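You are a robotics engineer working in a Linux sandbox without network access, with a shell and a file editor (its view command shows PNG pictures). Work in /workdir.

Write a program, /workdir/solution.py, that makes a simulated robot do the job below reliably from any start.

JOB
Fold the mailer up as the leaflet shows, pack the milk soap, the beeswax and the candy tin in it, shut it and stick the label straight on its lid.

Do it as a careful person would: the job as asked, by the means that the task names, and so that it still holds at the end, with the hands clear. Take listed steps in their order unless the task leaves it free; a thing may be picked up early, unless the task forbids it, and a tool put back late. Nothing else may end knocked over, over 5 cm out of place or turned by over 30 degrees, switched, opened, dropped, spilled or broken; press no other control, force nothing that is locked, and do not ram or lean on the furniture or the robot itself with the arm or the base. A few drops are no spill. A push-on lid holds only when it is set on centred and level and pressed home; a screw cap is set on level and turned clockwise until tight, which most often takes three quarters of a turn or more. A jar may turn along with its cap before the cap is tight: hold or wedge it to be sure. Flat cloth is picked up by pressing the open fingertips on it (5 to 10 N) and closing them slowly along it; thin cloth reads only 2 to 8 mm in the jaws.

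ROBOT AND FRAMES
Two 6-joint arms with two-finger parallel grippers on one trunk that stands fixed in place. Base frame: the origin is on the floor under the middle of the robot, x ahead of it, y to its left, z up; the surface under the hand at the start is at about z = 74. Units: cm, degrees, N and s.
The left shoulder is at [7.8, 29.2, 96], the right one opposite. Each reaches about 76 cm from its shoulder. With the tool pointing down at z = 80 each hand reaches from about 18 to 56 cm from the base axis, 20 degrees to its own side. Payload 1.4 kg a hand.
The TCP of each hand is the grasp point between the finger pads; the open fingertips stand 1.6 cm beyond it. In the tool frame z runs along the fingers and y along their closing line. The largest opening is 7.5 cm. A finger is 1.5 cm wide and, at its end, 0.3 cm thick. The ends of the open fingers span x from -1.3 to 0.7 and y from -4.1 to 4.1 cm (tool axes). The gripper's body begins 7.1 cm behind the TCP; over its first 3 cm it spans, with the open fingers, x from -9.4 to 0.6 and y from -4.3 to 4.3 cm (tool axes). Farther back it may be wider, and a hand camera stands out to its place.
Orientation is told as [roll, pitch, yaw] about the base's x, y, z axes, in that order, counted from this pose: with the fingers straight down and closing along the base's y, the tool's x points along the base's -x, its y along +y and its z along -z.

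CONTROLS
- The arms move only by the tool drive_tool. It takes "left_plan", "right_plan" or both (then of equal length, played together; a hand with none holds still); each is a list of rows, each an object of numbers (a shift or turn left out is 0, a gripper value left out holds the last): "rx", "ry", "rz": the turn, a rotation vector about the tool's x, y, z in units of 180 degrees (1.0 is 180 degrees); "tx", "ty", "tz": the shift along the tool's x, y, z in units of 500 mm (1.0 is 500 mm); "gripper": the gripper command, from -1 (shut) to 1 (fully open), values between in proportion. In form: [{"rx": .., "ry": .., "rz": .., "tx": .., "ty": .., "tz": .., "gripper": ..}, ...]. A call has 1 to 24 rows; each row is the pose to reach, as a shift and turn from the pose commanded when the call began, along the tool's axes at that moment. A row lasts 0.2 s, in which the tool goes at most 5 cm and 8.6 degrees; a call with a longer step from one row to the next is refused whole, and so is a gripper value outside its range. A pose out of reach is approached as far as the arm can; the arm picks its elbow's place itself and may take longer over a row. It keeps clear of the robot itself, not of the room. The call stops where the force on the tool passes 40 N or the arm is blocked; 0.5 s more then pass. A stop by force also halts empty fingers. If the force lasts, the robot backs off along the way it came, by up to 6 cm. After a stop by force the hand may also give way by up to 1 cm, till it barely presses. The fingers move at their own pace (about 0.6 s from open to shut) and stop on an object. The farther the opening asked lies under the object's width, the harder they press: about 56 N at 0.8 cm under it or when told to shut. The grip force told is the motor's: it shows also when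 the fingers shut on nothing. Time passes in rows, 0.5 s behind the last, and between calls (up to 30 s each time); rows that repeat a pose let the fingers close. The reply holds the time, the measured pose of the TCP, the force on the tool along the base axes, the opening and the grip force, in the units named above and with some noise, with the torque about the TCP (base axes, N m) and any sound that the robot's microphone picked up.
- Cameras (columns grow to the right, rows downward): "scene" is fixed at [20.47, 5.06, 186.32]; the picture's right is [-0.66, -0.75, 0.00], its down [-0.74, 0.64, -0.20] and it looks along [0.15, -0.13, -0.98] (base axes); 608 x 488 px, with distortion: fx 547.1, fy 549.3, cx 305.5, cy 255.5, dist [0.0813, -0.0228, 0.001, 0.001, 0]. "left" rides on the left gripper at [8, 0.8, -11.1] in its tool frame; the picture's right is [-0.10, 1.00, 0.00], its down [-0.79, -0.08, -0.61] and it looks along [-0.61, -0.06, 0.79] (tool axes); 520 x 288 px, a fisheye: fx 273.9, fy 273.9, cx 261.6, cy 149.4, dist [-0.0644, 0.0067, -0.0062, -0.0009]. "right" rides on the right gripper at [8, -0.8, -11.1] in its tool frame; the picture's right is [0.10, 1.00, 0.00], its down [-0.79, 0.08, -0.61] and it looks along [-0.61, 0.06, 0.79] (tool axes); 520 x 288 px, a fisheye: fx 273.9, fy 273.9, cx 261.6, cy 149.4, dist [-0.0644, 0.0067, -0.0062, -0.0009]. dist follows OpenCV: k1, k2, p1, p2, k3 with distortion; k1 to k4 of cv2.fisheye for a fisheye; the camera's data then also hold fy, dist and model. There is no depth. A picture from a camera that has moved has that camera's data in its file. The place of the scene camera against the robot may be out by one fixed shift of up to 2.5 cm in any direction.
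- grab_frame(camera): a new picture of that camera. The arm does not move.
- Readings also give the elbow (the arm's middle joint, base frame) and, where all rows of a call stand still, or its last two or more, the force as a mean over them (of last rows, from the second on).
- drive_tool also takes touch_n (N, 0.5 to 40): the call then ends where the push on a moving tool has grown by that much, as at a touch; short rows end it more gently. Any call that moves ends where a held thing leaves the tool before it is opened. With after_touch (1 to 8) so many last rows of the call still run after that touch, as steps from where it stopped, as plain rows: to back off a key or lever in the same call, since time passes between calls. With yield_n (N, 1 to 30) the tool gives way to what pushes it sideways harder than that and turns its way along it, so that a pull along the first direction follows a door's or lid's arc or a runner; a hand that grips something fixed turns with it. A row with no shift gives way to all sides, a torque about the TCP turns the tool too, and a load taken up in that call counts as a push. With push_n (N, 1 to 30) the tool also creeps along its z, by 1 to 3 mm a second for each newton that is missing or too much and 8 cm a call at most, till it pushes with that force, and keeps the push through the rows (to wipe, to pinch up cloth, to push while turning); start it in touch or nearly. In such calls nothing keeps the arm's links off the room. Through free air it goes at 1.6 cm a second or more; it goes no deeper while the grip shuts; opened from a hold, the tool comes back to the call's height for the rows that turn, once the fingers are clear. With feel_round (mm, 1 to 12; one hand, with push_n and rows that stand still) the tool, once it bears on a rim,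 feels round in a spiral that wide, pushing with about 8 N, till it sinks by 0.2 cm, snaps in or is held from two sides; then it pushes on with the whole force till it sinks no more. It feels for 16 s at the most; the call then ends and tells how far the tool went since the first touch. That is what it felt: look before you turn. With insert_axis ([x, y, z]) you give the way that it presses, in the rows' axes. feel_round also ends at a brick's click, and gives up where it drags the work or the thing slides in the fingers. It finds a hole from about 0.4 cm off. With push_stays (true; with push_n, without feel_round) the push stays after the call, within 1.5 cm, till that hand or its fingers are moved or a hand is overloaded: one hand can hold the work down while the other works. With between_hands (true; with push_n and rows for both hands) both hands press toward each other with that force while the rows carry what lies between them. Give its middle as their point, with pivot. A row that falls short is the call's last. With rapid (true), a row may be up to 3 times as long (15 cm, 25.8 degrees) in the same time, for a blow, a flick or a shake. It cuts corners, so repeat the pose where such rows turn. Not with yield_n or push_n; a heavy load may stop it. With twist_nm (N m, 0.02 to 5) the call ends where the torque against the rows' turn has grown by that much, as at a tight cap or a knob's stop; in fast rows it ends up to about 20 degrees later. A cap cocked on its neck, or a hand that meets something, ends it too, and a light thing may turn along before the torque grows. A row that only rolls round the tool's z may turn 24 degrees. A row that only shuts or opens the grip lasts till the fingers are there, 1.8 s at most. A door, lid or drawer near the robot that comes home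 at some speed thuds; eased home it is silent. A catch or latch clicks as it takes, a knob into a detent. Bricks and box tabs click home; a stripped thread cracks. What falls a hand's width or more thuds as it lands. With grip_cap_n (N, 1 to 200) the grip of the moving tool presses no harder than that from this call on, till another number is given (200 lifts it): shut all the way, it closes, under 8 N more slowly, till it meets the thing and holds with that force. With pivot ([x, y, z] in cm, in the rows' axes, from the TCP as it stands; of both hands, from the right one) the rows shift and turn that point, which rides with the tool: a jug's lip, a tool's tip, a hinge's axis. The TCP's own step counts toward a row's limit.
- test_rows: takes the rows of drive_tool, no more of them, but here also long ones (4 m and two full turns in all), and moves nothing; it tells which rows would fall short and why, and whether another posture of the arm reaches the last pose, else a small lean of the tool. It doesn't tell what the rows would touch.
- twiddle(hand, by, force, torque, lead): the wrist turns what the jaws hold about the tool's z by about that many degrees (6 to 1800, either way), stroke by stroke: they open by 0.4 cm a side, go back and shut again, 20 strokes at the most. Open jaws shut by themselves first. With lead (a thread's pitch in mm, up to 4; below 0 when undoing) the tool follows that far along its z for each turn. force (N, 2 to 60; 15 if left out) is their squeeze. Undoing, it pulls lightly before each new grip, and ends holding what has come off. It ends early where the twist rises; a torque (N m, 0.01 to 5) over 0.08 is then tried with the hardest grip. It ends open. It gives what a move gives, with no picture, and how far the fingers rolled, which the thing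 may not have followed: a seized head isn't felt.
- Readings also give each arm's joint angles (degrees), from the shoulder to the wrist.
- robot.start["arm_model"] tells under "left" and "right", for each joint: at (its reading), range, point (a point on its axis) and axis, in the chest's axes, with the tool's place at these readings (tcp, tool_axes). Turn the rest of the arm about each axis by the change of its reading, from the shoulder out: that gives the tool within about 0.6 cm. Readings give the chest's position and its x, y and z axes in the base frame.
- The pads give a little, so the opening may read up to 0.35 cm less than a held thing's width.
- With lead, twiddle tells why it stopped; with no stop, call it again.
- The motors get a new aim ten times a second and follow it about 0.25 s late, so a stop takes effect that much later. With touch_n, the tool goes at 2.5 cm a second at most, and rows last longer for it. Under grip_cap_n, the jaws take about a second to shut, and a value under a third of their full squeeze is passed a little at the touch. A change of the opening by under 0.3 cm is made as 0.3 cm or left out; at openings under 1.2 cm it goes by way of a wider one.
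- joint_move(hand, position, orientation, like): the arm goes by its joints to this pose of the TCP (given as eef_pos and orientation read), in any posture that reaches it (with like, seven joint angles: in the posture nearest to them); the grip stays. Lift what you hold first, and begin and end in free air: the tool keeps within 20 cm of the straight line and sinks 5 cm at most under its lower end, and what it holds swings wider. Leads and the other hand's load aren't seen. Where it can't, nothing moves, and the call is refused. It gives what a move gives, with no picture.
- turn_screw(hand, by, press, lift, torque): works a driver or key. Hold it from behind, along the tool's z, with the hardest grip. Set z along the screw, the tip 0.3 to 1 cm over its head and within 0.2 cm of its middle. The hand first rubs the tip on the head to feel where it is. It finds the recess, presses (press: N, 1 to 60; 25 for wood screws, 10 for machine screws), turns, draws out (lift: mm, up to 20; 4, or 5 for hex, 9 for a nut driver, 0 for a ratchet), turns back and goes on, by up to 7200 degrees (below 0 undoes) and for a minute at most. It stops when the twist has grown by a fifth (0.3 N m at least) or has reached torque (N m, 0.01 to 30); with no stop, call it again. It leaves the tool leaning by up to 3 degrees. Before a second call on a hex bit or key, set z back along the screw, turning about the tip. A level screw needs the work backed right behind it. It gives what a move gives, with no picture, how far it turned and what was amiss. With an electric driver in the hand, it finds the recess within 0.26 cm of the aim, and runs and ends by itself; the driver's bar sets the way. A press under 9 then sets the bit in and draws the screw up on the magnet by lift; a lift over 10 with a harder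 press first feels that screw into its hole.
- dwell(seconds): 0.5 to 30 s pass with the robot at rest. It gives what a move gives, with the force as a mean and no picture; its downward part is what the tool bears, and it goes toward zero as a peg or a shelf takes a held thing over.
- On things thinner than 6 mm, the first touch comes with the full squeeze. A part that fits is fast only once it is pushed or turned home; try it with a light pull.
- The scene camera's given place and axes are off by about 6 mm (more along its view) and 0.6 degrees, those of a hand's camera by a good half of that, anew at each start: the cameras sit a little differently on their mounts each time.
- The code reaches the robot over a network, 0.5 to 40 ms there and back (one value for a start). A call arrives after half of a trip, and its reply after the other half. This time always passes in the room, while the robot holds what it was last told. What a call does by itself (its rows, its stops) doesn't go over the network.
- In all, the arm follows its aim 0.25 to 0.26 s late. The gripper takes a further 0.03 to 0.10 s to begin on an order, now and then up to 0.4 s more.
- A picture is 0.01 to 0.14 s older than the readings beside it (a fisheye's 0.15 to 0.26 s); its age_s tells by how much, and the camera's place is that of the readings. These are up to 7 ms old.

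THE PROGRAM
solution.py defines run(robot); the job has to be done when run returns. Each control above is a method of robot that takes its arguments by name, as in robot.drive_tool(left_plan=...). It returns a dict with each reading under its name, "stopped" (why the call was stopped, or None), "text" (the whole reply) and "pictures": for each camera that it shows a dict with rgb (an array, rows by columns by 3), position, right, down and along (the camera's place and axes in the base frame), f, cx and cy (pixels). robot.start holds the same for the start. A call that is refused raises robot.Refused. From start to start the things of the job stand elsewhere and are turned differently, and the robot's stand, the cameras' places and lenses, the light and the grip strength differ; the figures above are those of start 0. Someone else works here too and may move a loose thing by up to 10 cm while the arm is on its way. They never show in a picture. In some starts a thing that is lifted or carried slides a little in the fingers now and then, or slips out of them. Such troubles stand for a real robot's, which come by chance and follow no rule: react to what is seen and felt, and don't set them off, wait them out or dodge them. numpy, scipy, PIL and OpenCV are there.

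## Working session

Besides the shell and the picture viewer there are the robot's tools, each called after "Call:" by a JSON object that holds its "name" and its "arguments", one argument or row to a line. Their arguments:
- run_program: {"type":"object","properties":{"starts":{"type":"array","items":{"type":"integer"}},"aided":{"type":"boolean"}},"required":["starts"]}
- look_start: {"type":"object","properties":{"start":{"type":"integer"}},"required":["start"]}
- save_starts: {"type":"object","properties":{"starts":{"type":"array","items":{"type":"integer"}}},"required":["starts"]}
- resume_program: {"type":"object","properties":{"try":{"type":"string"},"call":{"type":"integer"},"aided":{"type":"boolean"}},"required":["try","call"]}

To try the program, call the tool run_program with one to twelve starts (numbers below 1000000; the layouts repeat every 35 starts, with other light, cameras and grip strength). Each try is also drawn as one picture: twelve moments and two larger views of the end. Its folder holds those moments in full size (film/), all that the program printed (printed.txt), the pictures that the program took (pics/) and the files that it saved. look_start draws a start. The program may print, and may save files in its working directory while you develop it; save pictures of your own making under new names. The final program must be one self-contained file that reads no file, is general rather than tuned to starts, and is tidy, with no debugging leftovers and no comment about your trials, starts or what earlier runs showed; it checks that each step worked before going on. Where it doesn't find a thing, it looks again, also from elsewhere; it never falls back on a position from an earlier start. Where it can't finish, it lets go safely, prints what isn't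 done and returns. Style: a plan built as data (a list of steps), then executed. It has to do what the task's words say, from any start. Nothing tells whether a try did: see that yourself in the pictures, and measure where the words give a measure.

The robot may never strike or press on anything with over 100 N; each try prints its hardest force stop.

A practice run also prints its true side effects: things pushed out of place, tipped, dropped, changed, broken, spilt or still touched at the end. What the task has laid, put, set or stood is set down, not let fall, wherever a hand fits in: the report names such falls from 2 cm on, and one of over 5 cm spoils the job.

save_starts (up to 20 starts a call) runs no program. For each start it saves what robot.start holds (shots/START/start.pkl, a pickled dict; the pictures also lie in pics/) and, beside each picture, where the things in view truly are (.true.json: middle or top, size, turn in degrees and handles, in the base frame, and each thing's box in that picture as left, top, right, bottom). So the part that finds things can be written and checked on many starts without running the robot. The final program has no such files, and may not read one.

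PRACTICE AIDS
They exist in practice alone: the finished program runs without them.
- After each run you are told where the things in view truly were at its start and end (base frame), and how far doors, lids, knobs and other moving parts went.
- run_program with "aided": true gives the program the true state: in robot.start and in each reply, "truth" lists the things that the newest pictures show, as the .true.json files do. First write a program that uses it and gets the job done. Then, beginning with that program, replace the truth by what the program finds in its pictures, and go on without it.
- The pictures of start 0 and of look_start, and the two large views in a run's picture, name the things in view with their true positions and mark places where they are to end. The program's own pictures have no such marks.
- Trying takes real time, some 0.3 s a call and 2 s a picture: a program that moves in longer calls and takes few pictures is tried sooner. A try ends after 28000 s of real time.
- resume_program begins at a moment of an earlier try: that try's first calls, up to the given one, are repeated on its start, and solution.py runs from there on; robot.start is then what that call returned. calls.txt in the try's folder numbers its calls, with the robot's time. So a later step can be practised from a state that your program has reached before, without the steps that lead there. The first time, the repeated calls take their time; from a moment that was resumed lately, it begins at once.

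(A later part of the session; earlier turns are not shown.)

```bash
cd /workdir; cat src/60_vision.py
```

```text
# ---------------------------------------------------------------- seeing

CELL = 0.5
GRID = np.stack(np.meshgrid(np.arange(10, 100, CELL), np.arange(-80, 80, CELL), [TABLE],
                            indexing='ij'), -1)[:, :, 0]
Shape = namedtuple('Shape', 'points tangents normals')
RIMS = [trace_outline(panel.outline, 0.8) for panel in PANELS.values()]
RIM_POINTS, RIM_TANGENTS, RIM_CORNERS = map(np.concatenate, zip(*RIMS))
RIM_PANEL = np.repeat(np.arange(len(RIMS)), [len(rim[0]) for rim in RIMS])
RIM_SPLITS = np.flatnonzero(np.diff(RIM_PANEL)) + 1


def ramp(value, zero, one):
    return np.clip((value - zero) / (one - zero), 0, 1)


def mailer_shape(site, angles):
    placed, (turn, origin) = fold_panels(angles), frame(site)
    axes, shifts = map(np.array, zip(*[placed[name] for name in PANELS]))
    axes, shifts = (turn @ axes)[RIM_PANEL], (shifts @ turn.T + origin)[RIM_PANEL]
    return Shape(apply(axes, RIM_POINTS) + shifts, apply(axes, RIM_TANGENTS), axes[..., 2])


def camera_pose(data):
    axes = np.stack([data['right'], data['down'], data['along']], -1)
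    return np.array(data['position'], float), Rotation.from_matrix(axes).as_matrix()


class Picture:
    """A picture with its camera's pose. Colours are log ratios against the table's green, so
    that the light and the camera's cast drop out: `red` and `blue` to green, and `light`."""

    def __init__(self, data, position, axes):
        self.lens, self.position, self.axes = data, position, axes
        rgb = cv2.GaussianBlur(data['rgb'].astype(np.float32), (0, 0), 0.8) + 4
        red, green, blue = np.moveaxis(np.log(rgb), -1, 0)
        tones = np.stack([red - green, blue - green, green], -1)
        table = self.table_tone(tones)
        self.red, self.blue, self.light = np.moveaxis(tones - table, -1, 0)
        self.warmth = rgb[..., 0] - np.exp(table[0] - table[1] + 0.28) * rgb[..., 2]
        lit, grey = ramp(self.light, -1.3, -0.9), ramp(self.red + self.blue, 0.12, 0.2)
        brown = self.red - self.blue
        self.green = lit * (1 - grey) * ramp(self.red, 0.16, 0.1) * ramp(self.blue, -0.26, -0.18)
        self.white = grey * ramp(self.light, 0.08, 0.2) * ramp(self.blue, -0.13, -0.07)
        self.card = lit * ramp(brown, 0.28, 0.38) * ramp(self.blue, -0.04, -0.1)
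        self.evidence = self.card - self.green - 0.3 * self.white

    def table_tone(self, tones):
        seen = self.sample(tones, GRID[30:130:3, 60:-60:3], np.nan).reshape(-1, 3)
        seen = seen[(seen[:, 0] < 0) & (seen[:, 2] > 3.2)]
        if len(seen) < 20:
            raise Trouble('the table is not in view')
        tone = np.median(seen[seen[:, 0] <= np.percentile(seen[:, 0], 60)], 0)
        for _ in range(4):
            near = norm((seen - tone) / [0.08, 0.08, 0.5])
            tone = np.median(seen[near <= max(1.2, near.min())], 0)
        return tone

    def project(self, points):
        x, y, z = np.moveaxis((points - self.position) @ self.axes, -1, 0)
        lens, k = self.lens, self.lens['dist']
        if lens['model'] == 'fisheye':
            radius = np.hypot(x, y) + 1e-9
            angle = np.arctan2(radius, z)
            scale = angle / radius * np.polyval([*k[3::-1], 1], np.minimum(angle, 1.25) ** 2)
            u, v = x * scale, y * scale
        else:
            x, y = x / z, y / z
            r2 = np.minimum(x * x + y * y, 1)
            scale = np.polyval([k[4], k[1], k[0], 1], r2) + 2 * (k[2] * y + k[3] * x)
            u, v = x * scale + k[3] * r2, y * scale + k[2] * r2
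        return np.stack([lens['f'] * u + lens['cx'], lens['fy'] * v + lens['cy']], -1)

    @staticmethod
    def at_pixels(image, pixels, outside=0.0):
        return cv2.remap(image.astype(np.float32, copy=False), pixels.astype(np.float32), None,
                         cv2.INTER_LINEAR, borderValue=[outside] * 4)

    def sample(self, image, points, outside=0.0):
        return self.at_pixels(image, self.project(points), outside)

    def margin(self, points):
        """How many pixels inside the picture's border the points lie."""
        pixels = self.project(points)
        return np.minimum(pixels, self.red.shape[::-1] - pixels).min(-1)

    def mask(self, polygons):
        mask = np.zeros(self.red.shape, np.uint8)
        for pixels in polygons:
            cv2.fillPoly(mask, [np.round(pixels * 16).astype(np.int32)], 1, shift=4)
        return mask

    def keep_to_table(self, room):
        """The floor has the colour of card, so what lies beyond the table's rim says nothing."""
        rim = trace_outline([(room.near + 0.5, room.right), (110, room.right), (110, room.left),
                             (room.near + 0.5, room.left)], 3.0)[0] + TABLE * UP
        self.evidence *= self.mask([self.project(rim)])

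    def silhouette(self, shape):
        return self.mask(np.split(self.project(shape.points), RIM_SPLITS))

    def overlap(self, shape):
        return float(np.sum(self.evidence, where=self.silhouette(shape) > 0))

    def edges(self, shape, reach):
        """Pair the shape's outline with the card's edges found within so many pixels of it:
        rim indices, shifts onto the card's face, the edges' pixels and their normals."""
        pixels, mask = self.project(shape.points), self.silhouette(shape)
        normals = unit(self.project(shape.points + 0.1 * shape.tangents) - pixels) @ [[0, 1], [-1, 0]]
        behind, before = self.at_pixels(mask, pixels[:, None] + [[-3], [3]] * normals[:, None]).T
        index = np.flatnonzero((abs(behind - before) > 0.8) & ~RIM_CORNERS)
        if not len(index):
            return index, np.zeros((0, 3)), np.zeros((0, 2)), np.zeros((0, 2))
        normals = normals[index] * np.sign(behind - before)[index, None]
        lift = shape.normals[index] * CARD / 2
        moved = self.project(shape.points[index] + lift) - pixels[index]
        outward = np.sign(dot(moved, normals))[:, None]
        pixels, offsets = pixels[index] + outward * moved, np.arange(-reach - 3, reach + 3.1, 0.5)
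        lines = pixels[:, None] + offsets[:, None] * normals[:, None]
        warmth, evidence = self.at_pixels(self.warmth, lines), self.at_pixels(self.evidence, lines)
        drop = warmth[:, 3:-7] - warmth[:, 7:-3]
        a, b, c, offsets = drop[:, :-2], drop[:, 1:-1], drop[:, 2:], offsets[6:-6]
        peak = (b > 6) & (b > a) & (b >= c) & (evidence[:, :-12] > 0.5) & (evidence[:, 12:] < -0.2)
        best = np.arange(len(b)), np.argmax(b * peak * (1 - 0.3 * abs(offsets) / reach), 1)
        a, b, c, good = a[best], b[best], c[best], peak[best]
        found = offsets[best[1]] + 0.25 * (a - c) / np.minimum(a - 2 * b + c, -1e-6)
        return (index[good], (outward * lift)[good], (pixels + found[:, None] * normals)[good],
                normals[good])


def align(pictures, shape_of, prior, reaches, start=None):
    """Fit the parameters of a shape to the edges in the pictures. Gives them, their information
    and how many points of the outline lie on an edge."""
    x = np.zeros(len(prior)) if start is None else start
    for reach in reaches:
        pairs = [picture.edges(shape_of(x), reach) for picture in pictures]

        def misses(x):
            points = shape_of(x).points
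            return np.concatenate([dot(picture.project(points[index] + lift) - pixels, normals)
                                   for picture, (index, lift, pixels, normals)
                                   in zip(pictures, pairs)])

        x, information = fit(misses, prior, max(0.7, reach / 4), x, 2)
    return x, information, int(np.sum(abs(misses(x)) < 1.2))


def locate_mailer(pictures, site, angles, free=()):
    """The mailer's site, the angles of the `free` creases, and the share of its silhouette that
    the pictures gainsay. The search starts from what is expected."""
    def state(x):
        return site + x[:3], {**angles, **{name: angles.get(name, 0) + change
                                           for name, change in zip(free, x[3:])}}

    def score(x):
        shape = mailer_shape(*state(x))
        return sum(picture.overlap(shape) for picture in pictures) - abs(x[3:]).sum()

    x = climb(score, np.zeros(3 + len(free)), [2, 2, 4] + len(free) * [0], 3)[0]
    for k, name in 2 * list(enumerate(free, 3)):
        trials = np.tile(x, (10, 1))
        trials[1:, k] = np.arange(0, 121, 15) - angles.get(name, 0)
        x = max(trials, key=score)
    x = climb(score, x, [1, 1, 2] + len(free) * [8], 3)[0]
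    settled = x.copy()
    x = settled + align(pictures, lambda change: mailer_shape(*state(settled + change)),
                        [0.5, 0.5, 1.5] + len(free) * [2.0], (4, 3, 2))[0]
    shape = mailer_shape(*state(x))
    inside = np.concatenate([picture.evidence[cv2.erode(picture.silhouette(shape), None) > 0]
                             for picture in pictures])
    return *state(x), (np.sum(inside < -0.5) + 50) / (np.sum(abs(inside) > 0.5) + 50)


def search_mailer(picture, site, angles):
    """The likeliest site of a mailer that has been pushed or turned a good way."""
    if not angles:
        return find_blank(picture)[0]
    changes = product(range(-12, 13, 4), range(-12, 13, 4), range(-40, 41, 20))
    return site + max(changes, key=lambda change: picture.overlap(mailer_shape(site + change, angles)))


def resect(picture, site, prior):
    """The shift and turn, about the site, that take the flat blank to where the picture shows
    it; their information; and the number of edge points that agree."""
    flat, centre = mailer_shape(site, FLAT), frame(site)[1]

    def shape_of(x):
        turn = rot(x[3:])
        return Shape((flat.points - centre) @ turn.T + centre + x[:3], flat.tangents @ turn.T,
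                     flat.normals @ turn.T)

    x = climb(lambda x: picture.overlap(shape_of(x)), np.zeros(6), [2, 2, 1, 0, 0, 4], 3)[0]
    return align([picture], shape_of, prior, (12, 8, 5, 3, 3), x)


def seat_scene_camera(picture, site):
    """The blank's site, and the pose of the fixed camera set right by the blank's known size.
    What this camera then shows is the room's frame; the arms are calibrated to it."""
    x, _, agreeing = resect(picture, site, [5, 5, 2.5, 0.4, 0.4, 10])
    site = site + x[[0, 1, 5]]
    centre, back = frame(site)[1], rot(np.r_[x[3:5], 0]).T
    return site, (back @ (picture.position - centre - x[2] * UP) + centre, back @ picture.axes), agreeing


def best_placement(evidence, outlines, bearings, margin=0.0):
    """The site at which outlines cover the most evidence, given on the grid, and its mean there
    less that in a margin round them."""
    size = int((max(norm(np.array(outline)).max() for outline in outlines) + margin) / CELL) + 2
    best = -np.inf, None
    for angle in bearings:
        inside = np.zeros((2 * size + 1,) * 2, np.float32)
        for outline in outlines:
            cells = np.array(outline) @ rot(angle * UP)[:2, :2].T / CELL + size
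            cv2.fillPoly(inside, [np.round(cells[:, ::-1] * 16).astype(np.int32)], 1, shift=4)
        around = cv2.dilate(inside, None, iterations=int(margin / CELL)) - inside
        stencil = inside / inside.sum() - around / max(around.sum(), 1)
        scores = cv2.filter2D(evidence, -1, stencil, borderType=cv2.BORDER_CONSTANT)
        cell = np.unravel_index(scores.argmax(), scores.shape)
        best = max(best, (scores[cell], (*GRID[cell][:2], angle)), key=lambda pair: pair[0])
    return np.array(best[1]), best[0]


def find_blank(picture):
    outlines = [panel.outline for panel in PANELS.values()]
    return best_placement(picture.sample(picture.evidence, GRID), outlines, range(-180, 180, 5))


def find_table(picture, room):
    green = ndimage.binary_opening(picture.sample(picture.green, GRID) > 0.5, np.ones((3, 3)))
    rows, columns = (np.flatnonzero(green.sum(axis) * CELL > 8) for axis in (1, 0))
    if not (len(rows) and len(columns)):
        raise Trouble('the table is not in view')
    room.near, (room.right, room.left) = GRID[rows[0], 0, 0], GRID[0, columns[[0, -1]], 1]


def find_leaflet(picture, room, blank):
    """The leaflet is the largest pale patch at the back of the table; fit a line to its foot."""
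    covered = cv2.dilate(picture.silhouette(mailer_shape(blank, FLAT)), None, iterations=4)
    pale = picture.sample((1 - picture.green) * (picture.light > 0) * (1 - covered), GRID) > 0.5
    pale &= (abs(GRID[..., 0] - room.near - 49) < 11) & (abs(GRID[..., 1]) < 45)
    patches, count = ndimage.label(ndimage.binary_opening(pale, np.ones((2, 5))))
    if count:
        patch = patches == 1 + np.bincount(patches.ravel())[1:].argmax()
        x, y = np.where(patch, GRID[..., 0], np.inf).min(0), GRID[0, :, 1]
        x, y = x[x < x.min() + 8] - CELL / 2, y[x < x.min() + 8]
        line = fit(lambda k: np.median(x) + k[0] + k[1] * (y - y.mean()) - x, [5, 1], 0.4)[0]
        room.leaflet = np.array([np.median(x) + line[0], y.mean(), line[1]])


def footprint(length, width):
    """The outline of a thing that is round where length and width are the same."""
    if length == width:
        return heading(np.arange(0, 360, 20.0))[:, :2] * length / 2
    return np.array([(1, 1), (1, -1), (-1, -1), (-1, 1)]) * [length / 2, width / 2]


def fit_face(picture, evidence, outline, heights, site):
    """Refine the site of a thing so that its outline at these heights takes in the most evidence."""
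    rim = trace_outline(outline, 1.5)[0]
    points = np.concatenate([rim + height * UP for height in heights])

    def score(site):
        hull = cv2.convexHull(picture.project(at_site(site, points)).astype(np.float32))
        return np.sum(evidence, where=picture.mask([hull[:, 0]]) > 0)

    return climb(score, site, [0.8, 0.8, 8], 5)[0]


def item_colour(picture, name, table_light=-np.inf):
    red, blue = picture.red, picture.blue
    if name == 'candy tin':
        return ramp(red + blue, 0.42, 0.52) * ramp(red, 0.28, 0.38) * ramp(picture.light, -1.8, -1.4)
    if name == 'beeswax':
        return ramp(blue, -0.36, -0.46) * ramp(red + blue, 0, -0.1)
    return picture.green * ramp(picture.light - table_light, 0.12, 0.25)


def find_item(picture, name, where):
    """The site of an item within the cells `where` of the grid, or None. The soap is a paler
    green than the table round it; the others have their own colour round a white print."""
    item = ITEMS[name]
    top, outline = GRID + item.height * UP, footprint(item.length, item.width)
    light = picture.sample(picture.light * picture.green, top)
    background = cv2.medianBlur(np.uint8(np.clip(128 + 100 * light, 0, 255)), 35) / 100 - 1.28
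    colour = picture.sample(item_colour(picture, name), top)
    printed = (1 - picture.green) * (1 - picture.card) * ramp(picture.light, -0.8, -0.5)
    if name == 'milk soap':
        colour *= ramp(light - background, 0.12, 0.25)
    else:
        framed = cv2.dilate(colour, np.ones((11, 11), np.uint8)) * picture.sample(printed, top)
        colour = np.maximum(colour, 0.7 * framed)
    bearings = [0] if item.length == item.width else range(-90, 90, 10)
    site, score = best_placement(colour * where, [outline], bearings, 1.0)
    if score < 0.35:
        return None
    cell = np.unravel_index(norm(GRID[..., :2] - site[:2]).argmin(), where.shape)
    own = item_colour(picture, name, background[cell])
    evidence = 2 * own - np.maximum(own, picture.green + picture.card)
    if name == 'milk soap':
        return fit_face(picture, evidence, outline, [item.height], site)
    return fit_face(picture, evidence + 0.3 * printed, outline, [0.3, item.height], site)


def shows_in_box(picture, name, site):
    floor = np.array(list(product(np.arange(-5, 5.1, CELL), np.arange(-8, 8.1, CELL), [1.8])))
    return picture.sample(item_colour(picture, name), at_site(site, floor)[None]).sum() * CELL ** 2 > 3


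def find_label(picture, where):
    """The site of the label on its dark feeder, its x pointing from the free end to the feeder."""
    top, outline = GRID + FEEDER_SIZE[2] * UP, footprint(*LABEL_SIZE)
    white = cv2.morphologyEx(picture.sample(picture.white, top), cv2.MORPH_CLOSE, np.ones((4, 4)))
    dark = picture.sample(ramp(picture.light, -0.3, -0.6), top)
    beside_dark = cv2.blur(dark, (25, 25)) > 0.12
    site, score = best_placement(white * (where & beside_dark), [outline], range(-90, 90, 10), 1.5)
    if score < 0.45:
        return None
    evidence = 2 * ramp(picture.light, -0.1, 0.3) * (1 - picture.green) - 1
    site = fit_face(picture, evidence, outline, [FEEDER_SIZE[2]], site)
    ends = at_site(site, np.array([[(k * 7, y, FEEDER_SIZE[2]) for y in range(-4, 5)]
                                   for k in (1, -1)]))
    ahead, behind = picture.sample(picture.light, ends).mean(1)
    return site if ahead < behind else site + [0, 0, 180]


# A hand camera's sight of the flat blank: the joint readings, the blank's place and turn in the
# camera's axes, its middle in the room, and the weights of a miss.
Sight = namedtuple('Sight', 'q place turn centre weights')
ERROR_SPREAD = [1.5, 2, 2, 4, 2, 4, 1.5, 1.5, 1, 1, 1] + 3 * [0.5] + 3 * [0.4]


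def sight_of_blank(data, pose, q, room):
    picture = Picture(data, *pose)
    picture.keep_to_table(room)
    x, information, agreeing = resect(picture, room.site, 3 * [3] + 3 * [6])
    if agreeing < 50:
        return None
    centre = frame(room.site)[1]
    spread = np.linalg.inv(information) + np.diag(3 * [0.1 ** 2] + 3 * [0.2 ** 2])
    return Sight(q, (centre + x[:3] - picture.position) @ picture.axes, picture.axes.T @ rot(x[3:]),
                 centre, np.linalg.inv(np.linalg.cholesky(spread)))


def calibrate(arm, sights):
    """Set the arm's error from its sights; gives how many of them bear it out."""
    q, place, turn, centre, weights = map(np.array, zip(*sights))

    def misses(error):
        position, axes = arm.camera(q, error)
        return apply(weights, np.c_[position + apply(axes, place) - centre,
                                    turn_between(np.eye(3), axes @ turn)])

    for scale in (np.inf, 6, 2.5):
        arm.error = fit(lambda error: misses(error).ravel(), ERROR_SPREAD, scale, arm.error, 3)[0]
    return int(np.sum(norm(misses(arm.error)) < 5))
```

```bash
cd /workdir; cat src/70_robot.py
```

```text
# ---------------------------------------------------------------- driving

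ROW_KEYS = ('tx', 'ty', 'tz', 'rx', 'ry', 'rz', 'gripper')
ROWS_A_CALL, ROW_SHIFT, ROW_TURN = 24, 4.7, 8.1


class Rig:
    """The robot itself: turns tracks of goals into its rows, and its frames into Pictures."""

    def __init__(self, robot, arms):
        self.robot, self.arms, self.reply, self.heard = robot, arms, robot.start, ''
        self.scene_pose = camera_pose(robot.start['pictures']['scene'])
        self.sent, self.aimed, self.lag = {}, {}, {}
        for hand, arm in arms.items():
            tip, axes = self.reading(hand)
            position, view = camera_pose(robot.start['pictures'][hand])
            arm.seat, arm.seat_axes = (position - tip) @ axes, axes.T @ view
            self.adopt_reading(hand)

    def reading(self, hand):
        turn = Rotation.from_euler('xyz', self.reply[hand + '_orientation'], degrees=True)
        axes = turn.as_matrix() @ LEVEL
        return self.reply[hand + '_eef_pos'] + FINGERTIP * axes[:, 2], axes

    def opening(self, hand):
        return self.reply[hand + '_grip_width']

    def joints(self, hand):
        return self.arms[hand].nominal_joints(*self.reading(hand))[0]

    def contact(self, hand):
        """Where the point of contact of the hand's last goal truly is."""
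        tip, axes = self.arms[hand].posture(self.joints(hand))[:2]
        return tip + axes @ self.aimed[hand].offset

    def hulls(self, hand):
        """The arm's true hull, and the one by which the robot keeps the other arm off it."""
        arm = self.arms[hand]
        return [arm.hull(posture, self.opening(hand))
                for posture in (arm.posture(self.joints(hand)), arm.nominal(self.sent[hand]))]

    def adopt(self, hand, q):
        """Take these joint readings as the ones commanded."""
        width = self.aimed[hand].width if hand in self.aimed else self.opening(hand)
        self.aimed[hand] = Goal(*self.arms[hand].posture(q)[:2], width, ZERO, ZERO)
        self.sent[hand], self.lag[hand] = q, np.zeros(6)

    def adopt_reading(self, hand):
        self.adopt(hand, self.joints(hand))

    def call(self, control, **arguments):
        try:
            reply = getattr(self.robot, control)(**arguments)
        except self.robot.Refused as refusal:
            raise Trouble(f'the robot refused: {refusal}') from refusal
        self.reply = {**self.reply, **reply}
        self.heard += reply.get('heard') or ''
        short = [line for line in reply['text'].splitlines()
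                 if 'short by' in line or 'out of reach' in line]
        if reply['stopped'] or short:
            reason = reply['stopped'] or short[0]
            for hand in HANDS:
                if hand + '_plan' in arguments or 'out of reach' not in reason:
                    self.adopt_reading(hand)
            raise Trouble(reason)
        return reply

    def synchronise(self, hand):
        """Rows count from the commanded pose, which is unknown at first and after a stop."""
        q = np.clip(self.sent[hand], JOINT_RANGE[0] + 2, JOINT_RANGE[1] - 2)
        tip, axes = self.arms[hand].nominal(q)[:2]
        orientation = Rotation.from_matrix(axes @ LEVEL).as_euler('xyz', degrees=True)
        self.call('joint_move', hand=hand, position=(tip - FINGERTIP * axes[:, 2]).tolist(),
                  orientation=orientation.tolist(), like=list(self.reply[hand + '_joint angles']))
        self.adopt(hand, q)

    def commands(self, hand, track):
        """The joint aims, from the present one on, that make the soft joints follow a track."""
        arm, goals, lags = self.arms[hand], stack([self.aimed[hand], *track]), [self.lag[hand]]
        q = arm.joints(goals)[0]
        for change in np.diff(q, axis=0):
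            lags.append(np.clip(lags[-1] + 3 * change, -JOINT_FRICTION, JOINT_FRICTION))
        self.aimed[hand], self.lag[hand] = track[-1], lags[-1]
        return np.r_[[self.sent[hand]], np.clip(q + arm.preload(q, goals) + lags, *JOINT_RANGE)[1:]]

    def tool_poses(self, hand, q):
        tip, axes = self.arms[hand].nominal(q)[:2]
        return tip - FINGERTIP * axes[..., 2], axes

    def follow(self, tracks, **options):
        """Play tracks of equal length, with as many rows between their goals as it takes."""
        aims, counts = {hand: self.commands(hand, track) for hand, track in tracks.items()}, []
        for hand, q in aims.items():
            tcp, axes = self.tool_poses(hand, q)
            counts += [norm(np.diff(tcp, axis=0)) / ROW_SHIFT, abs(np.diff(q, axis=0)).max(1) / 9,
                       norm(turn_between(axes[:-1], axes[1:])) / ROW_TURN]
        rows = [(k, share) for k, count in enumerate(np.max(counts, 0).astype(int) + 1)
                for share in np.arange(1, count + 1) / count]
        for first in range(0, len(rows), ROWS_A_CALL):
            index, share = map(np.array, zip(*rows[first:first + ROWS_A_CALL]))
            plans = {}
            for hand, q in aims.items():
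                q = np.r_[[self.sent[hand]], q[index] + share[:, None] * (q[index + 1] - q[index])]
                tcp, axes = self.tool_poses(hand, q)
                grip = np.clip([tracks[hand][k].width / 3.75 - 1 for k in index], -1, 1)
                values = np.c_[(tcp[1:] - tcp[0]) @ axes[0] / 50,
                               turn_between(axes[0], axes[1:]) / 180, grip]
                plans[hand + '_plan'] = [dict(zip(ROW_KEYS, row)) for row in values.tolist()]
                self.sent[hand] = q[-1]
            self.call('drive_tool', **plans, **options)

    def move(self, entry, site=None):
        """Play a Move whose goals are given in the frame of a site, or else of the room."""
        goals = {hand: [goal if site is None else placed_goal(site, goal) for goal in goals]
                 for hand, goals in entry.goals.items()}
        tracks = interpolate(self.aimed, goals, entry.step, entry.turn)
        self.follow({hand: track + entry.hold * track[-1:] for hand, track in tracks.items()},
                    **entry.options)

    def frame(self, camera):
        """A camera's frame and its true pose; for a hand's camera also the joint readings."""
        if camera == 'scene':
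            return self.call('grab_frame', camera=camera)['pictures'][camera], self.scene_pose, None
        self.call('dwell', seconds=0.6)
        data = self.call('grab_frame', camera=camera)['pictures'][camera]
        q = self.arms[camera].camera_joints(*camera_pose(data))
        return data, self.arms[camera].camera(q), q
```

```bash
cd /workdir; cat src/80_job.py
```

```text
# ---------------------------------------------------------------- the job

RESTING, STOWED = 45, 85   # how far an arm swings out: clear of the mailer, or of the whole table
BOX_LEANS = (30, 26, 34, 22, 38)
ANY_LEAN = range(0, 51, 5)


class Job:
    """What is known of the room, and the actions of the plan. Each action checks its result and
    raises Trouble if it is wanting; called again, it goes on from the state that it finds."""

    def __init__(self, robot):
        self.room = Room()
        self.rig = Rig(robot, self.room.arms)
        self.sights = {hand: [] for hand in HANDS}
        self.holder, self.held_at, self.carried = None, None, None
        self.packed, self.clicked = [], []
        self.overview, self.loose, self.tries = None, (), 0
        self.upset = self.closing = False

    # ------------------------------------------------------------ moving

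    def travel(self, hand, goal):
        start = self.rig.aimed[hand]
        if norm(goal.point - start.point) + norm(turn_between(goal.axes, start.axes)) > 0.5:
            others = self.rig.hulls(OTHER[hand])
            self.rig.follow({hand: find_way(self.room, hand, start, goal, others, self.tries)})

    def park(self, hand, swing=RESTING):
        self.travel(hand, self.room.arms[hand].parked(swing, self.rig.aimed[hand].width))

    def rest(self):
        for hand in HANDS:
            if not (self.holder and self.holder.hand == hand):
                self.park(hand)

    def play(self, script, site):
        """Play a script that is written in the frame of a site (None: of the room)."""
        for entry in script:
            match entry:
                case Move():
                    self.rig.move(entry, site)
                case Travel(hand, None):
                    self.park(hand)
                case Travel(hand, goal):
                    self.travel(hand, goal if site is None else placed_goal(site, goal))
                case Scoop():
                    self.scoop(entry, site)
                case Seat(moves) if 'click' not in self.rig.heard:
                    self.play(moves, site)
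                case Wait(seconds):
                    self.rig.call('dwell', seconds=seconds)
                case Folded(angles):
                    self.room.place_mailer(self.room.site, {**self.room.angles, **angles})
                case Glance():
                    self.glance()
                case Holding(hand, least, most) if not least <= self.rig.opening(hand) <= most:
                    raise Trouble(f'the {hand} hand is {self.rig.opening(hand)} cm open')

    def scoop(self, entry, site):
        """A finger that has lost the edge is held back by it instead of sliding underneath."""
        for _ in range(5):
            self.play(entry.moves, site)
            lag = self.rig.aimed[entry.hand].point - self.rig.contact(entry.hand)
            if lag @ frame(site)[0] @ entry.ahead < 1.1:
                return
            self.rig.move(entry.undo, site)
        raise Trouble('the finger does not get under the card')

    def hold(self, holder):
        """Change to this hold on the mailer, or to none."""
        if self.holder is not holder:
            if self.holder:
                self.play(self.holder.leave, self.held_at)
                self.holder = None
            self.rest()
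            if holder:
                self.play(holder.take, self.room.site)
                self.holder, self.held_at = holder, self.room.site

    def back_off(self):
        """After trouble: put down what is carried, open the fingers, draw back and park."""
        self.holder, self.upset = None, self.room.site is not None
        for hand in HANDS:
            for action in (self.unload, self.draw_back, self.park, self.rig.synchronise):
                try:
                    action(hand)
                except Trouble as trouble:
                    print(f'Backing off the {hand} hand: {trouble}')

    def unload(self, hand):
        goal = pushing(self.rig.aimed[hand], ZERO)
        if hand == 'left' and self.carried in ITEMS:
            self.carried = None
            if self.rig.opening(hand) > 2:
                lowered = shifted(goal, UP * (TABLE + 0.9 - goal.point[2]))
                self.rig.move(move(hand, lowered, step=0.8, touch_n=20))

    def draw_back(self, hand):
        goal = pushing(self.rig.aimed[hand], ZERO)
        if goal.point[2] < TABLE + 22 and not (hand == 'right' and self.carried == 'label'):
            opened = goal._replace(width=min(self.rig.opening(hand) + 1.2, 7.5))
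            self.rig.move(move(hand, goal, opened, hold=2))
            self.rig.move(move(hand, shifted(opened, UP - 6 * goal.axes[:, 2]), step=1.5))

    # ------------------------------------------------------------ looking

    def picture(self, camera):
        data, pose, _ = self.rig.frame(camera)
        picture = Picture(data, *pose)
        picture.keep_to_table(self.room)
        return picture

    def look(self, *pictures):
        """Find the mailer and its loose creases anew; if it is not where it was, search for it."""
        room, pictures = self.room, pictures or [self.picture('scene')]
        found = locate_mailer(pictures, room.site, room.angles, self.loose)
        if found[2] > 0.08:
            site = search_mailer(pictures[0], room.site, room.angles)
            found = min(found, locate_mailer(pictures, site, room.angles, self.loose),
                        key=lambda state: state[2])
        if found[2] > 0.25:
            raise Trouble('the mailer does not look as it should')
        room.place_mailer(*found[:2])

    def glance(self):
        """Someone may have moved the mailer while the arm was on its way."""
        site, _, doubt = locate_mailer([self.picture('scene')], self.room.site, self.room.angles)
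        if norm((site - self.room.site) / [1.2, 1.2, 5]) > 1 or doubt > 0.25:
            raise Trouble('the mailer has moved')

    def sighted(self, picture, name, around=None):
        """A thing's site in a picture, sought on all the table or only around a place."""
        room = self.room
        x, y = GRID[..., 0] - room.near, GRID[..., 1]
        where = (x > 0) & (x < 50) & (y > room.right) & (y < room.left) & (room.off_leaflet(GRID) > 1)
        where &= unit(picture.position - GRID)[..., 2] > 0.45
        if around is not None:
            where &= norm(GRID[..., :2] - around[:2]) < 16
        if name == 'label':
            return find_label(picture, where)
        return find_item(picture, name, where & (norm(GRID[..., :2] - room.site[:2]) > 9))

    def find(self, name, picture):
        """A thing's site from the scene camera's picture, or else from a hand's camera."""
        room, hand = self.room, 'right' if name == 'label' else 'left'
        aims = [room.items[name]] if name in room.items else []
        aims += [(room.near + x, SIGN[hand] * y) for x, y in product((12, 34, 23), (46, 28, 10))]
        site = self.sighted(picture, name)
        for aim in aims:
            if site is None:
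                self.travel(hand, overlook(room, hand, [*aim[:2], TABLE]))
                site = self.sighted(self.picture(hand), name)
        if site is None:
            raise Trouble(f'the {name} is nowhere to be seen')
        return site

    def take_stock(self):
        """Find the mailer and the items anew, on the table or in the box."""
        self.park('left', STOWED + 20 * (self.tries % 2))
        picture = self.picture('scene')
        self.look(picture)
        if len(self.clicked) == 2 and not self.closing:
            self.packed = [name for name in ITEMS if shows_in_box(picture, name, self.room.site)]
        self.room.items = {name: self.find(name, picture) for name in ITEMS if name not in self.packed}
        self.upset = False

    def survey(self):
        room, rig = self.room, self.rig
        for hand in HANDS:
            rig.synchronise(hand)
        for hand in sorted(HANDS, key=lambda hand: -SIGN[hand] * rig.aimed[hand].point[1]):
            self.park(hand, STOWED + (0, 20, -20)[self.tries % 3])
        data = rig.frame('scene')[0]
        picture = Picture(data, *camera_pose(data))
        find_table(picture, room)
        picture.keep_to_table(room)
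        site, rig.scene_pose, agreeing = seat_scene_camera(picture, find_blank(picture)[0])
        if agreeing < 80:
            raise Trouble('the blank is not to be seen')
        room.place_mailer(site, FLAT)
        picture = self.overview = Picture(data, *rig.scene_pose)
        find_table(picture, room)
        find_leaflet(picture, room, site)
        room.label = self.find('label', picture)
        room.items = {name: self.find(name, picture) for name in ITEMS}

    def calibrate(self, views):
        """Learn how each arm's readings are off from its camera's views of the flat blank."""
        for hand, arm in self.room.arms.items():
            site, sights = self.room.site, []
            middle = at_site(site, 5 * X[None])[0]
            for goal in choose_views(self.room, hand, middle, views + self.tries,
                                     [sight.q for sight in self.sights[hand]]):
                self.travel(hand, goal)
                data, pose, q = self.rig.frame(hand)
                sights.append(sight_of_blank(data, pose, q, self.room))
            self.park(hand)
            self.look()
            if norm((self.room.site - site) / [0.5, 0.5, 1.5]) > 1:
                raise Trouble('the blank has moved')
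            self.sights[hand] += filter(None, sights)
            if len(self.sights[hand]) < 3 or calibrate(arm, self.sights[hand]) < 0.7 * len(self.sights[hand]):
                self.sights[hand] = []
                raise Trouble(f'the views of the {hand} hand do not agree')
            self.rig.adopt(hand, self.rig.sent[hand])

    # ------------------------------------------------------------ folding

    def bring(self, facing, scripts):
        """Take the mailer to where the hands can play these scripts, and clear the items away."""
        room, rows, enough = self.room, [row for script in scripts for row in moments(script)], 0.4
        self.loose = ('back',) * bool(room.angles)
        for attempt in range(7):
            if min(room.slack(rows, room.site).min(), room.mailer_slack(room.site[None])[0]) >= enough:
                return self.clear_way(rows, [room.site], [])
            if room.angles:
                grips = [partial(by_front_wall, hand) for hand in HANDS]
            else:
                grips = [partial(in_notches, room.arms, *way) for way in product(NOTCH_PAIRS, (60, -30))]
            routes = Routes(room, grips)
            target, slack = choose_site(room, rows, facing, routes)
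            enough = min(slack - 0.5, 0.2 - 0.1 * attempt)
            if slack < -1.2:
                raise Trouble('there is no room for the next folds')
            legs = routes.legs(target)
            self.clear_way(rows, np.concatenate([sites for _, sites in legs]),
                           [pair for grip, sites in legs for pair in grips[grip](sites).items()])
            grip, sites = legs[0]
            if room.angles:
                self.hold(WALL_HOLD[HANDS[grip]])
                self.play(carry(HANDS[grip], sites), None)
                self.held_at = sites[-1]
            else:
                self.rest()
                self.play(slide_blank(grips[grip], sites), None)
            room.place_mailer(sites[-1], room.angles)
            self.rest()
            self.look()
            if self.holder and norm((room.site - self.held_at) / [1.2, 1.2, 5]) > 1:
                self.hold(None)
        raise Trouble('the mailer does not get to its place')

    def fold(self, holder, script, least):
        """Play a script under a hold, unless its creases already stand at their `least` angles.
        Of each pair of these the first is demanded at the first try, the second later on."""
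        def wanting(which):
            return [name for name, angles in least.items() if self.room.angles.get(name, 0) < angles[which]]

        if wanting(0):
            self.hold(holder)
            if holder and not self.rig.aimed[holder.hand].force.any():
                self.play(holder.bear, self.held_at)
            self.loose = tuple(dict.fromkeys(['back', *least]))
            self.play(script, self.room.site)
            self.rest()
            self.look()
            for name in wanting(min(self.tries, 1)):
                raise Trouble(f'the {name} stands at only {self.room.angles[name]:.0f} degrees')

    def roll(self, holder, hand):
        script = roll_side_wall(hand, curled=hand + ' top' in self.room.angles)
        self.fold(holder, script, {hand + ' outer': (80, 78)})

    def click(self, hand):
        """Press a rolled wall till its tabs are heard to click home."""
        if hand not in self.clicked:
            self.hold(None)
            self.look()
            self.play(reseat_tabs(hand) * bool(self.tries) + click_side_wall(hand), self.room.site)
            self.rest()
            self.loose = ('back', hand + ' outer')
            self.look()
            if self.room.angles[hand + ' outer'] < 78:
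                self.rig.heard = ''
            if 'click' not in self.rig.heard:
                raise Trouble(f'the {hand} wall did not click')
            self.room.place_mailer(self.room.site, {**self.room.angles, **side_folded(hand)})
            self.clicked.append(hand)
            self.rig.heard = ''

    # ------------------------------------------------------------ the items

    def clear_way(self, rows, sites, tracks):
        """Move the items that lie where the mailer or the hands will pass, or behind the mailer."""
        room = self.room
        tracks = tracks + [(hand, placed_goal(sites[-1], stack([row[hand] for row in rows if hand in row])))
                           for hand in HANDS]
        card = at_site(sites, surface_points(room.angles, 3.0)).reshape(-1, 3)
        behind = GRID[::4, ::4][GRID[::4, ::4, 1] < sites[-1][1] + 14]
        busy = KDTree(np.r_[trodden(room, tracks), card[card[:, 2] < TABLE + 3], behind][:, :2])

        def helps(name):
            now = busy.query(room.items[name][:2])[0]
            return (now < ITEMS[name].length / 2 + 1.5
                    and now + 2 < busy.query(choose_parking(room, name, 30, busy, self.overview)[:2])[0])

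        for _ in range(len(room.items) + 2):
            names = list(filter(helps, room.items))
            if names:
                self.hold(None)
                self.relocate(min(names, key=lambda name: not choose_grip(room, name, ANY_LEAN)), busy)

    def take(self, name, site, lean):
        """Pick up an item, checking its place from just above it."""
        item = ITEMS[name]
        self.play([Travel('left', item_grip(item, lean, 8))], site)
        seen = self.sighted(self.picture('left'), name, site)
        if seen is None:
            raise Trouble(f'the {name} is not where it was')
        change = np.r_[seen[:2] - site[:2], (item.length != item.width) * wrap(seen[2] - site[2], 180)]
        if norm(change / [3, 3, 25]) > 1:
            self.room.items[name] = seen
            raise Trouble(f'the {name} has moved')
        self.carried = name
        del self.room.items[name]
        self.play(pick_up(item, lean, 15 + 5 * self.tries), site + change)

    def relocate(self, name, busy):
        """Put an item where it is out of the way and easy to take; a far one is drawn nearer."""
        room, item = self.room, ITEMS[name]
        grip = choose_grip(room, name, ANY_LEAN)
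        if grip:
            parking = choose_parking(room, name, grip[1], busy, self.overview)
            self.take(name, *grip)
            self.play(set_down(item, grip[1]), parking)
            self.carried, room.items[name] = None, parking
        else:
            site = np.r_[room.items[name][:2], bearing(room.items[name] - room.arms['left'].shoulder)]
            scripts = [rake(item, *way) for way in product((25, 35, 45, 55, 62), (1, -1))]
            self.play(max(scripts, key=lambda script: min(room.slack(moments(script), site).min(), 0.3)), site)
        self.take_stock()

    def pack(self, name):
        room = self.room
        if name in self.packed:
            return
        self.hold(None)
        self.rest()
        for _ in range(3):
            grip = choose_grip(room, name, BOX_LEANS)
            if grip:
                break
            self.relocate(name, room.surroundings())
        else:
            raise Trouble(f'the {name} is out of reach')
        self.take(name, *grip)
        self.play(put_in(ITEMS[name], grip[1]), room.site)
        self.carried = None
        self.take_stock()
        if name not in self.packed:
            raise Trouble(f'the {name} is not in the box')

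    # ------------------------------------------------------------ lid and label

    def shut(self):
        room = self.room
        self.closing = True
        self.play(CLOSING, room.site)
        self.park('left')
        self.travel('right', overlook(room, 'right', frame(room.site)[1] + 4 * UP, 90, 55, 33))
        side_view = self.picture('right')
        self.park('right')
        self.loose = ('lid',)
        self.look(self.picture('scene'), side_view)
        if room.angles['lid'] < 80:
            raise Trouble(f'the lid stands at only {room.angles["lid"]:.0f} degrees')

    def stick_label(self):
        room = self.room
        self.loose = ()
        self.park('right', STOWED)
        picture = self.picture('scene')
        self.look(picture)
        if self.carried != 'label':
            room.label = self.find('label', picture)
        laying = {side: max((lay_label(pitch, side) for pitch in (35, 30, 42)),
                            key=lambda script: min(room.slack(moments(script), room.site).min(), 0.2))
                  for side in (-1, 1)}
        ways = list(product((50, 42, 58, 34, 66, 74), (-1, 1), (8, 4, 1)))
        lay_slack = {side: room.slack(moments(script), room.site).min() for side, script in laying.items()}
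        pitch, side, pull = max(ways, key=lambda way: min(
            room.slack(moments(peel_label(*way)), room.label, PAST_FINGERS).min(), lay_slack[way[1]], 0.3))
        approach, *peel = peel_label(pitch, side, pull)
        self.play([approach], room.label)
        seen = self.sighted(self.picture('right'), 'label')
        if seen is not None:
            change = np.r_[seen[:2] - room.label[:2], wrap(seen[2] - room.label[2], 180)]
            if norm(change / [2, 2, 12]) > 1:
                raise Trouble('the label has moved')
            room.label = room.label + change
        self.play(peel, room.label)
        self.carried = 'label'
        self.play(laying[side], room.site)
        self.carried = None

    def press_label(self):
        self.rest()
        self.look()
        self.play(press_label(), self.room.site)
        self.rest()
        self.look()


# ---------------------------------------------------------------- the plan

# `action` is a method of Job; after a failure the plan goes on from so many steps `back`.
Step = namedtuple('Step', 'name action arguments back', defaults=((), 0))
TRIES = 5

BASE_HOLD = base_hold()
WALL_HOLD = {hand: wall_hold(hand) for hand in HANDS}
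END_WALLS = [lift_front_wall(), BASE_HOLD.bear + lift_back_wall() + fold_back_wall(),
             fold_front_wall()]
CLOSING = fold_wings() + fold_tuck() + shut_lid()


def side_steps(hand, back_wall_free):
    holder = WALL_HOLD[OTHER[hand]]
    ears, back, lift, roll = scripts = [write(hand) for write in (
        fold_ears, right_back_wall, lift_side_wall, roll_side_wall)]

    def upright(least):
        return back_wall_free * [
            Step('stand the back wall upright', Job.fold, (holder, back, {'back': least}))]

    return [
        Step(f'place the mailer for its {hand} side', Job.bring,
             (0, [sum(scripts, holder.take + holder.bear), click_side_wall(hand)])),
        *upright((78, 72)),
        Step(f'fold the {hand} ears in', Job.fold,
             (holder, ears, {hand + ' front ear': (45, -90), hand + ' back ear': (62, 50)}),
             back_wall_free),
        *upright((84, 78)),
        Step(f'lift the {hand} wall', Job.fold, (holder, lift, {hand + ' outer': (25, 20)})),
        Step(f'roll the {hand} wall over the ears', Job.roll, (holder, hand), 1 + back_wall_free),
        Step(f'click the {hand} wall home', Job.click, (hand,), 1)]


PLAN = [
    Step('find the blank, the items and the label', Job.survey),
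    Step('calibrate the arms', Job.calibrate, (4,)),
    Step('turn the blank across the table', Job.bring, (90, END_WALLS + [WALL_HOLD['left'].take])),
    Step('calibrate the arms again', Job.calibrate, (5,)),
    Step('lift the front wall', Job.fold, (None, lift_front_wall(), {'front': (12, 10)})),
    Step('lift the back wall', Job.fold, (BASE_HOLD, lift_back_wall(), {'back': (30, 25)})),
    Step('fold the back wall up', Job.fold, (BASE_HOLD, fold_back_wall(), {'back': (75, 70)})),
    Step('fold the front wall up', Job.fold, (None, fold_front_wall(), {'front': (72, 65)})),
    *side_steps('right', True),
    *side_steps('left', False),
    Step('place the box for closing', Job.bring, (0, [CLOSING, lay_label(35, -1) + press_label()])),
    *[Step(f'pack the {name}', Job.pack, (name,)) for name in ITEMS],
    Step('shut the lid with its wings and flap inside', Job.shut),
    Step('stick the label on the lid', Job.stick_label),
    Step('press the label down', Job.press_label)]


def run(robot):
    job, failures, index = Job(robot), Counter(), 0
    while index < len(PLAN) and failures[index] < TRIES:
        step, job.tries = PLAN[index], failures[index]
        try:
            if job.upset:
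                job.take_stock()
            step.action(job, *step.arguments)
            index += 1
        except Trouble as trouble:
            print(f'Trouble in "{step.name}": {trouble}')
            failures[index] += 1
            job.back_off()
            if failures[index] < TRIES:
                index -= step.back
    if index < len(PLAN):
        print('Not done:', '; '.join(step.name for step in PLAN[index:]))
    else:
        print('The mailer is folded, packed, shut and labelled.')
```

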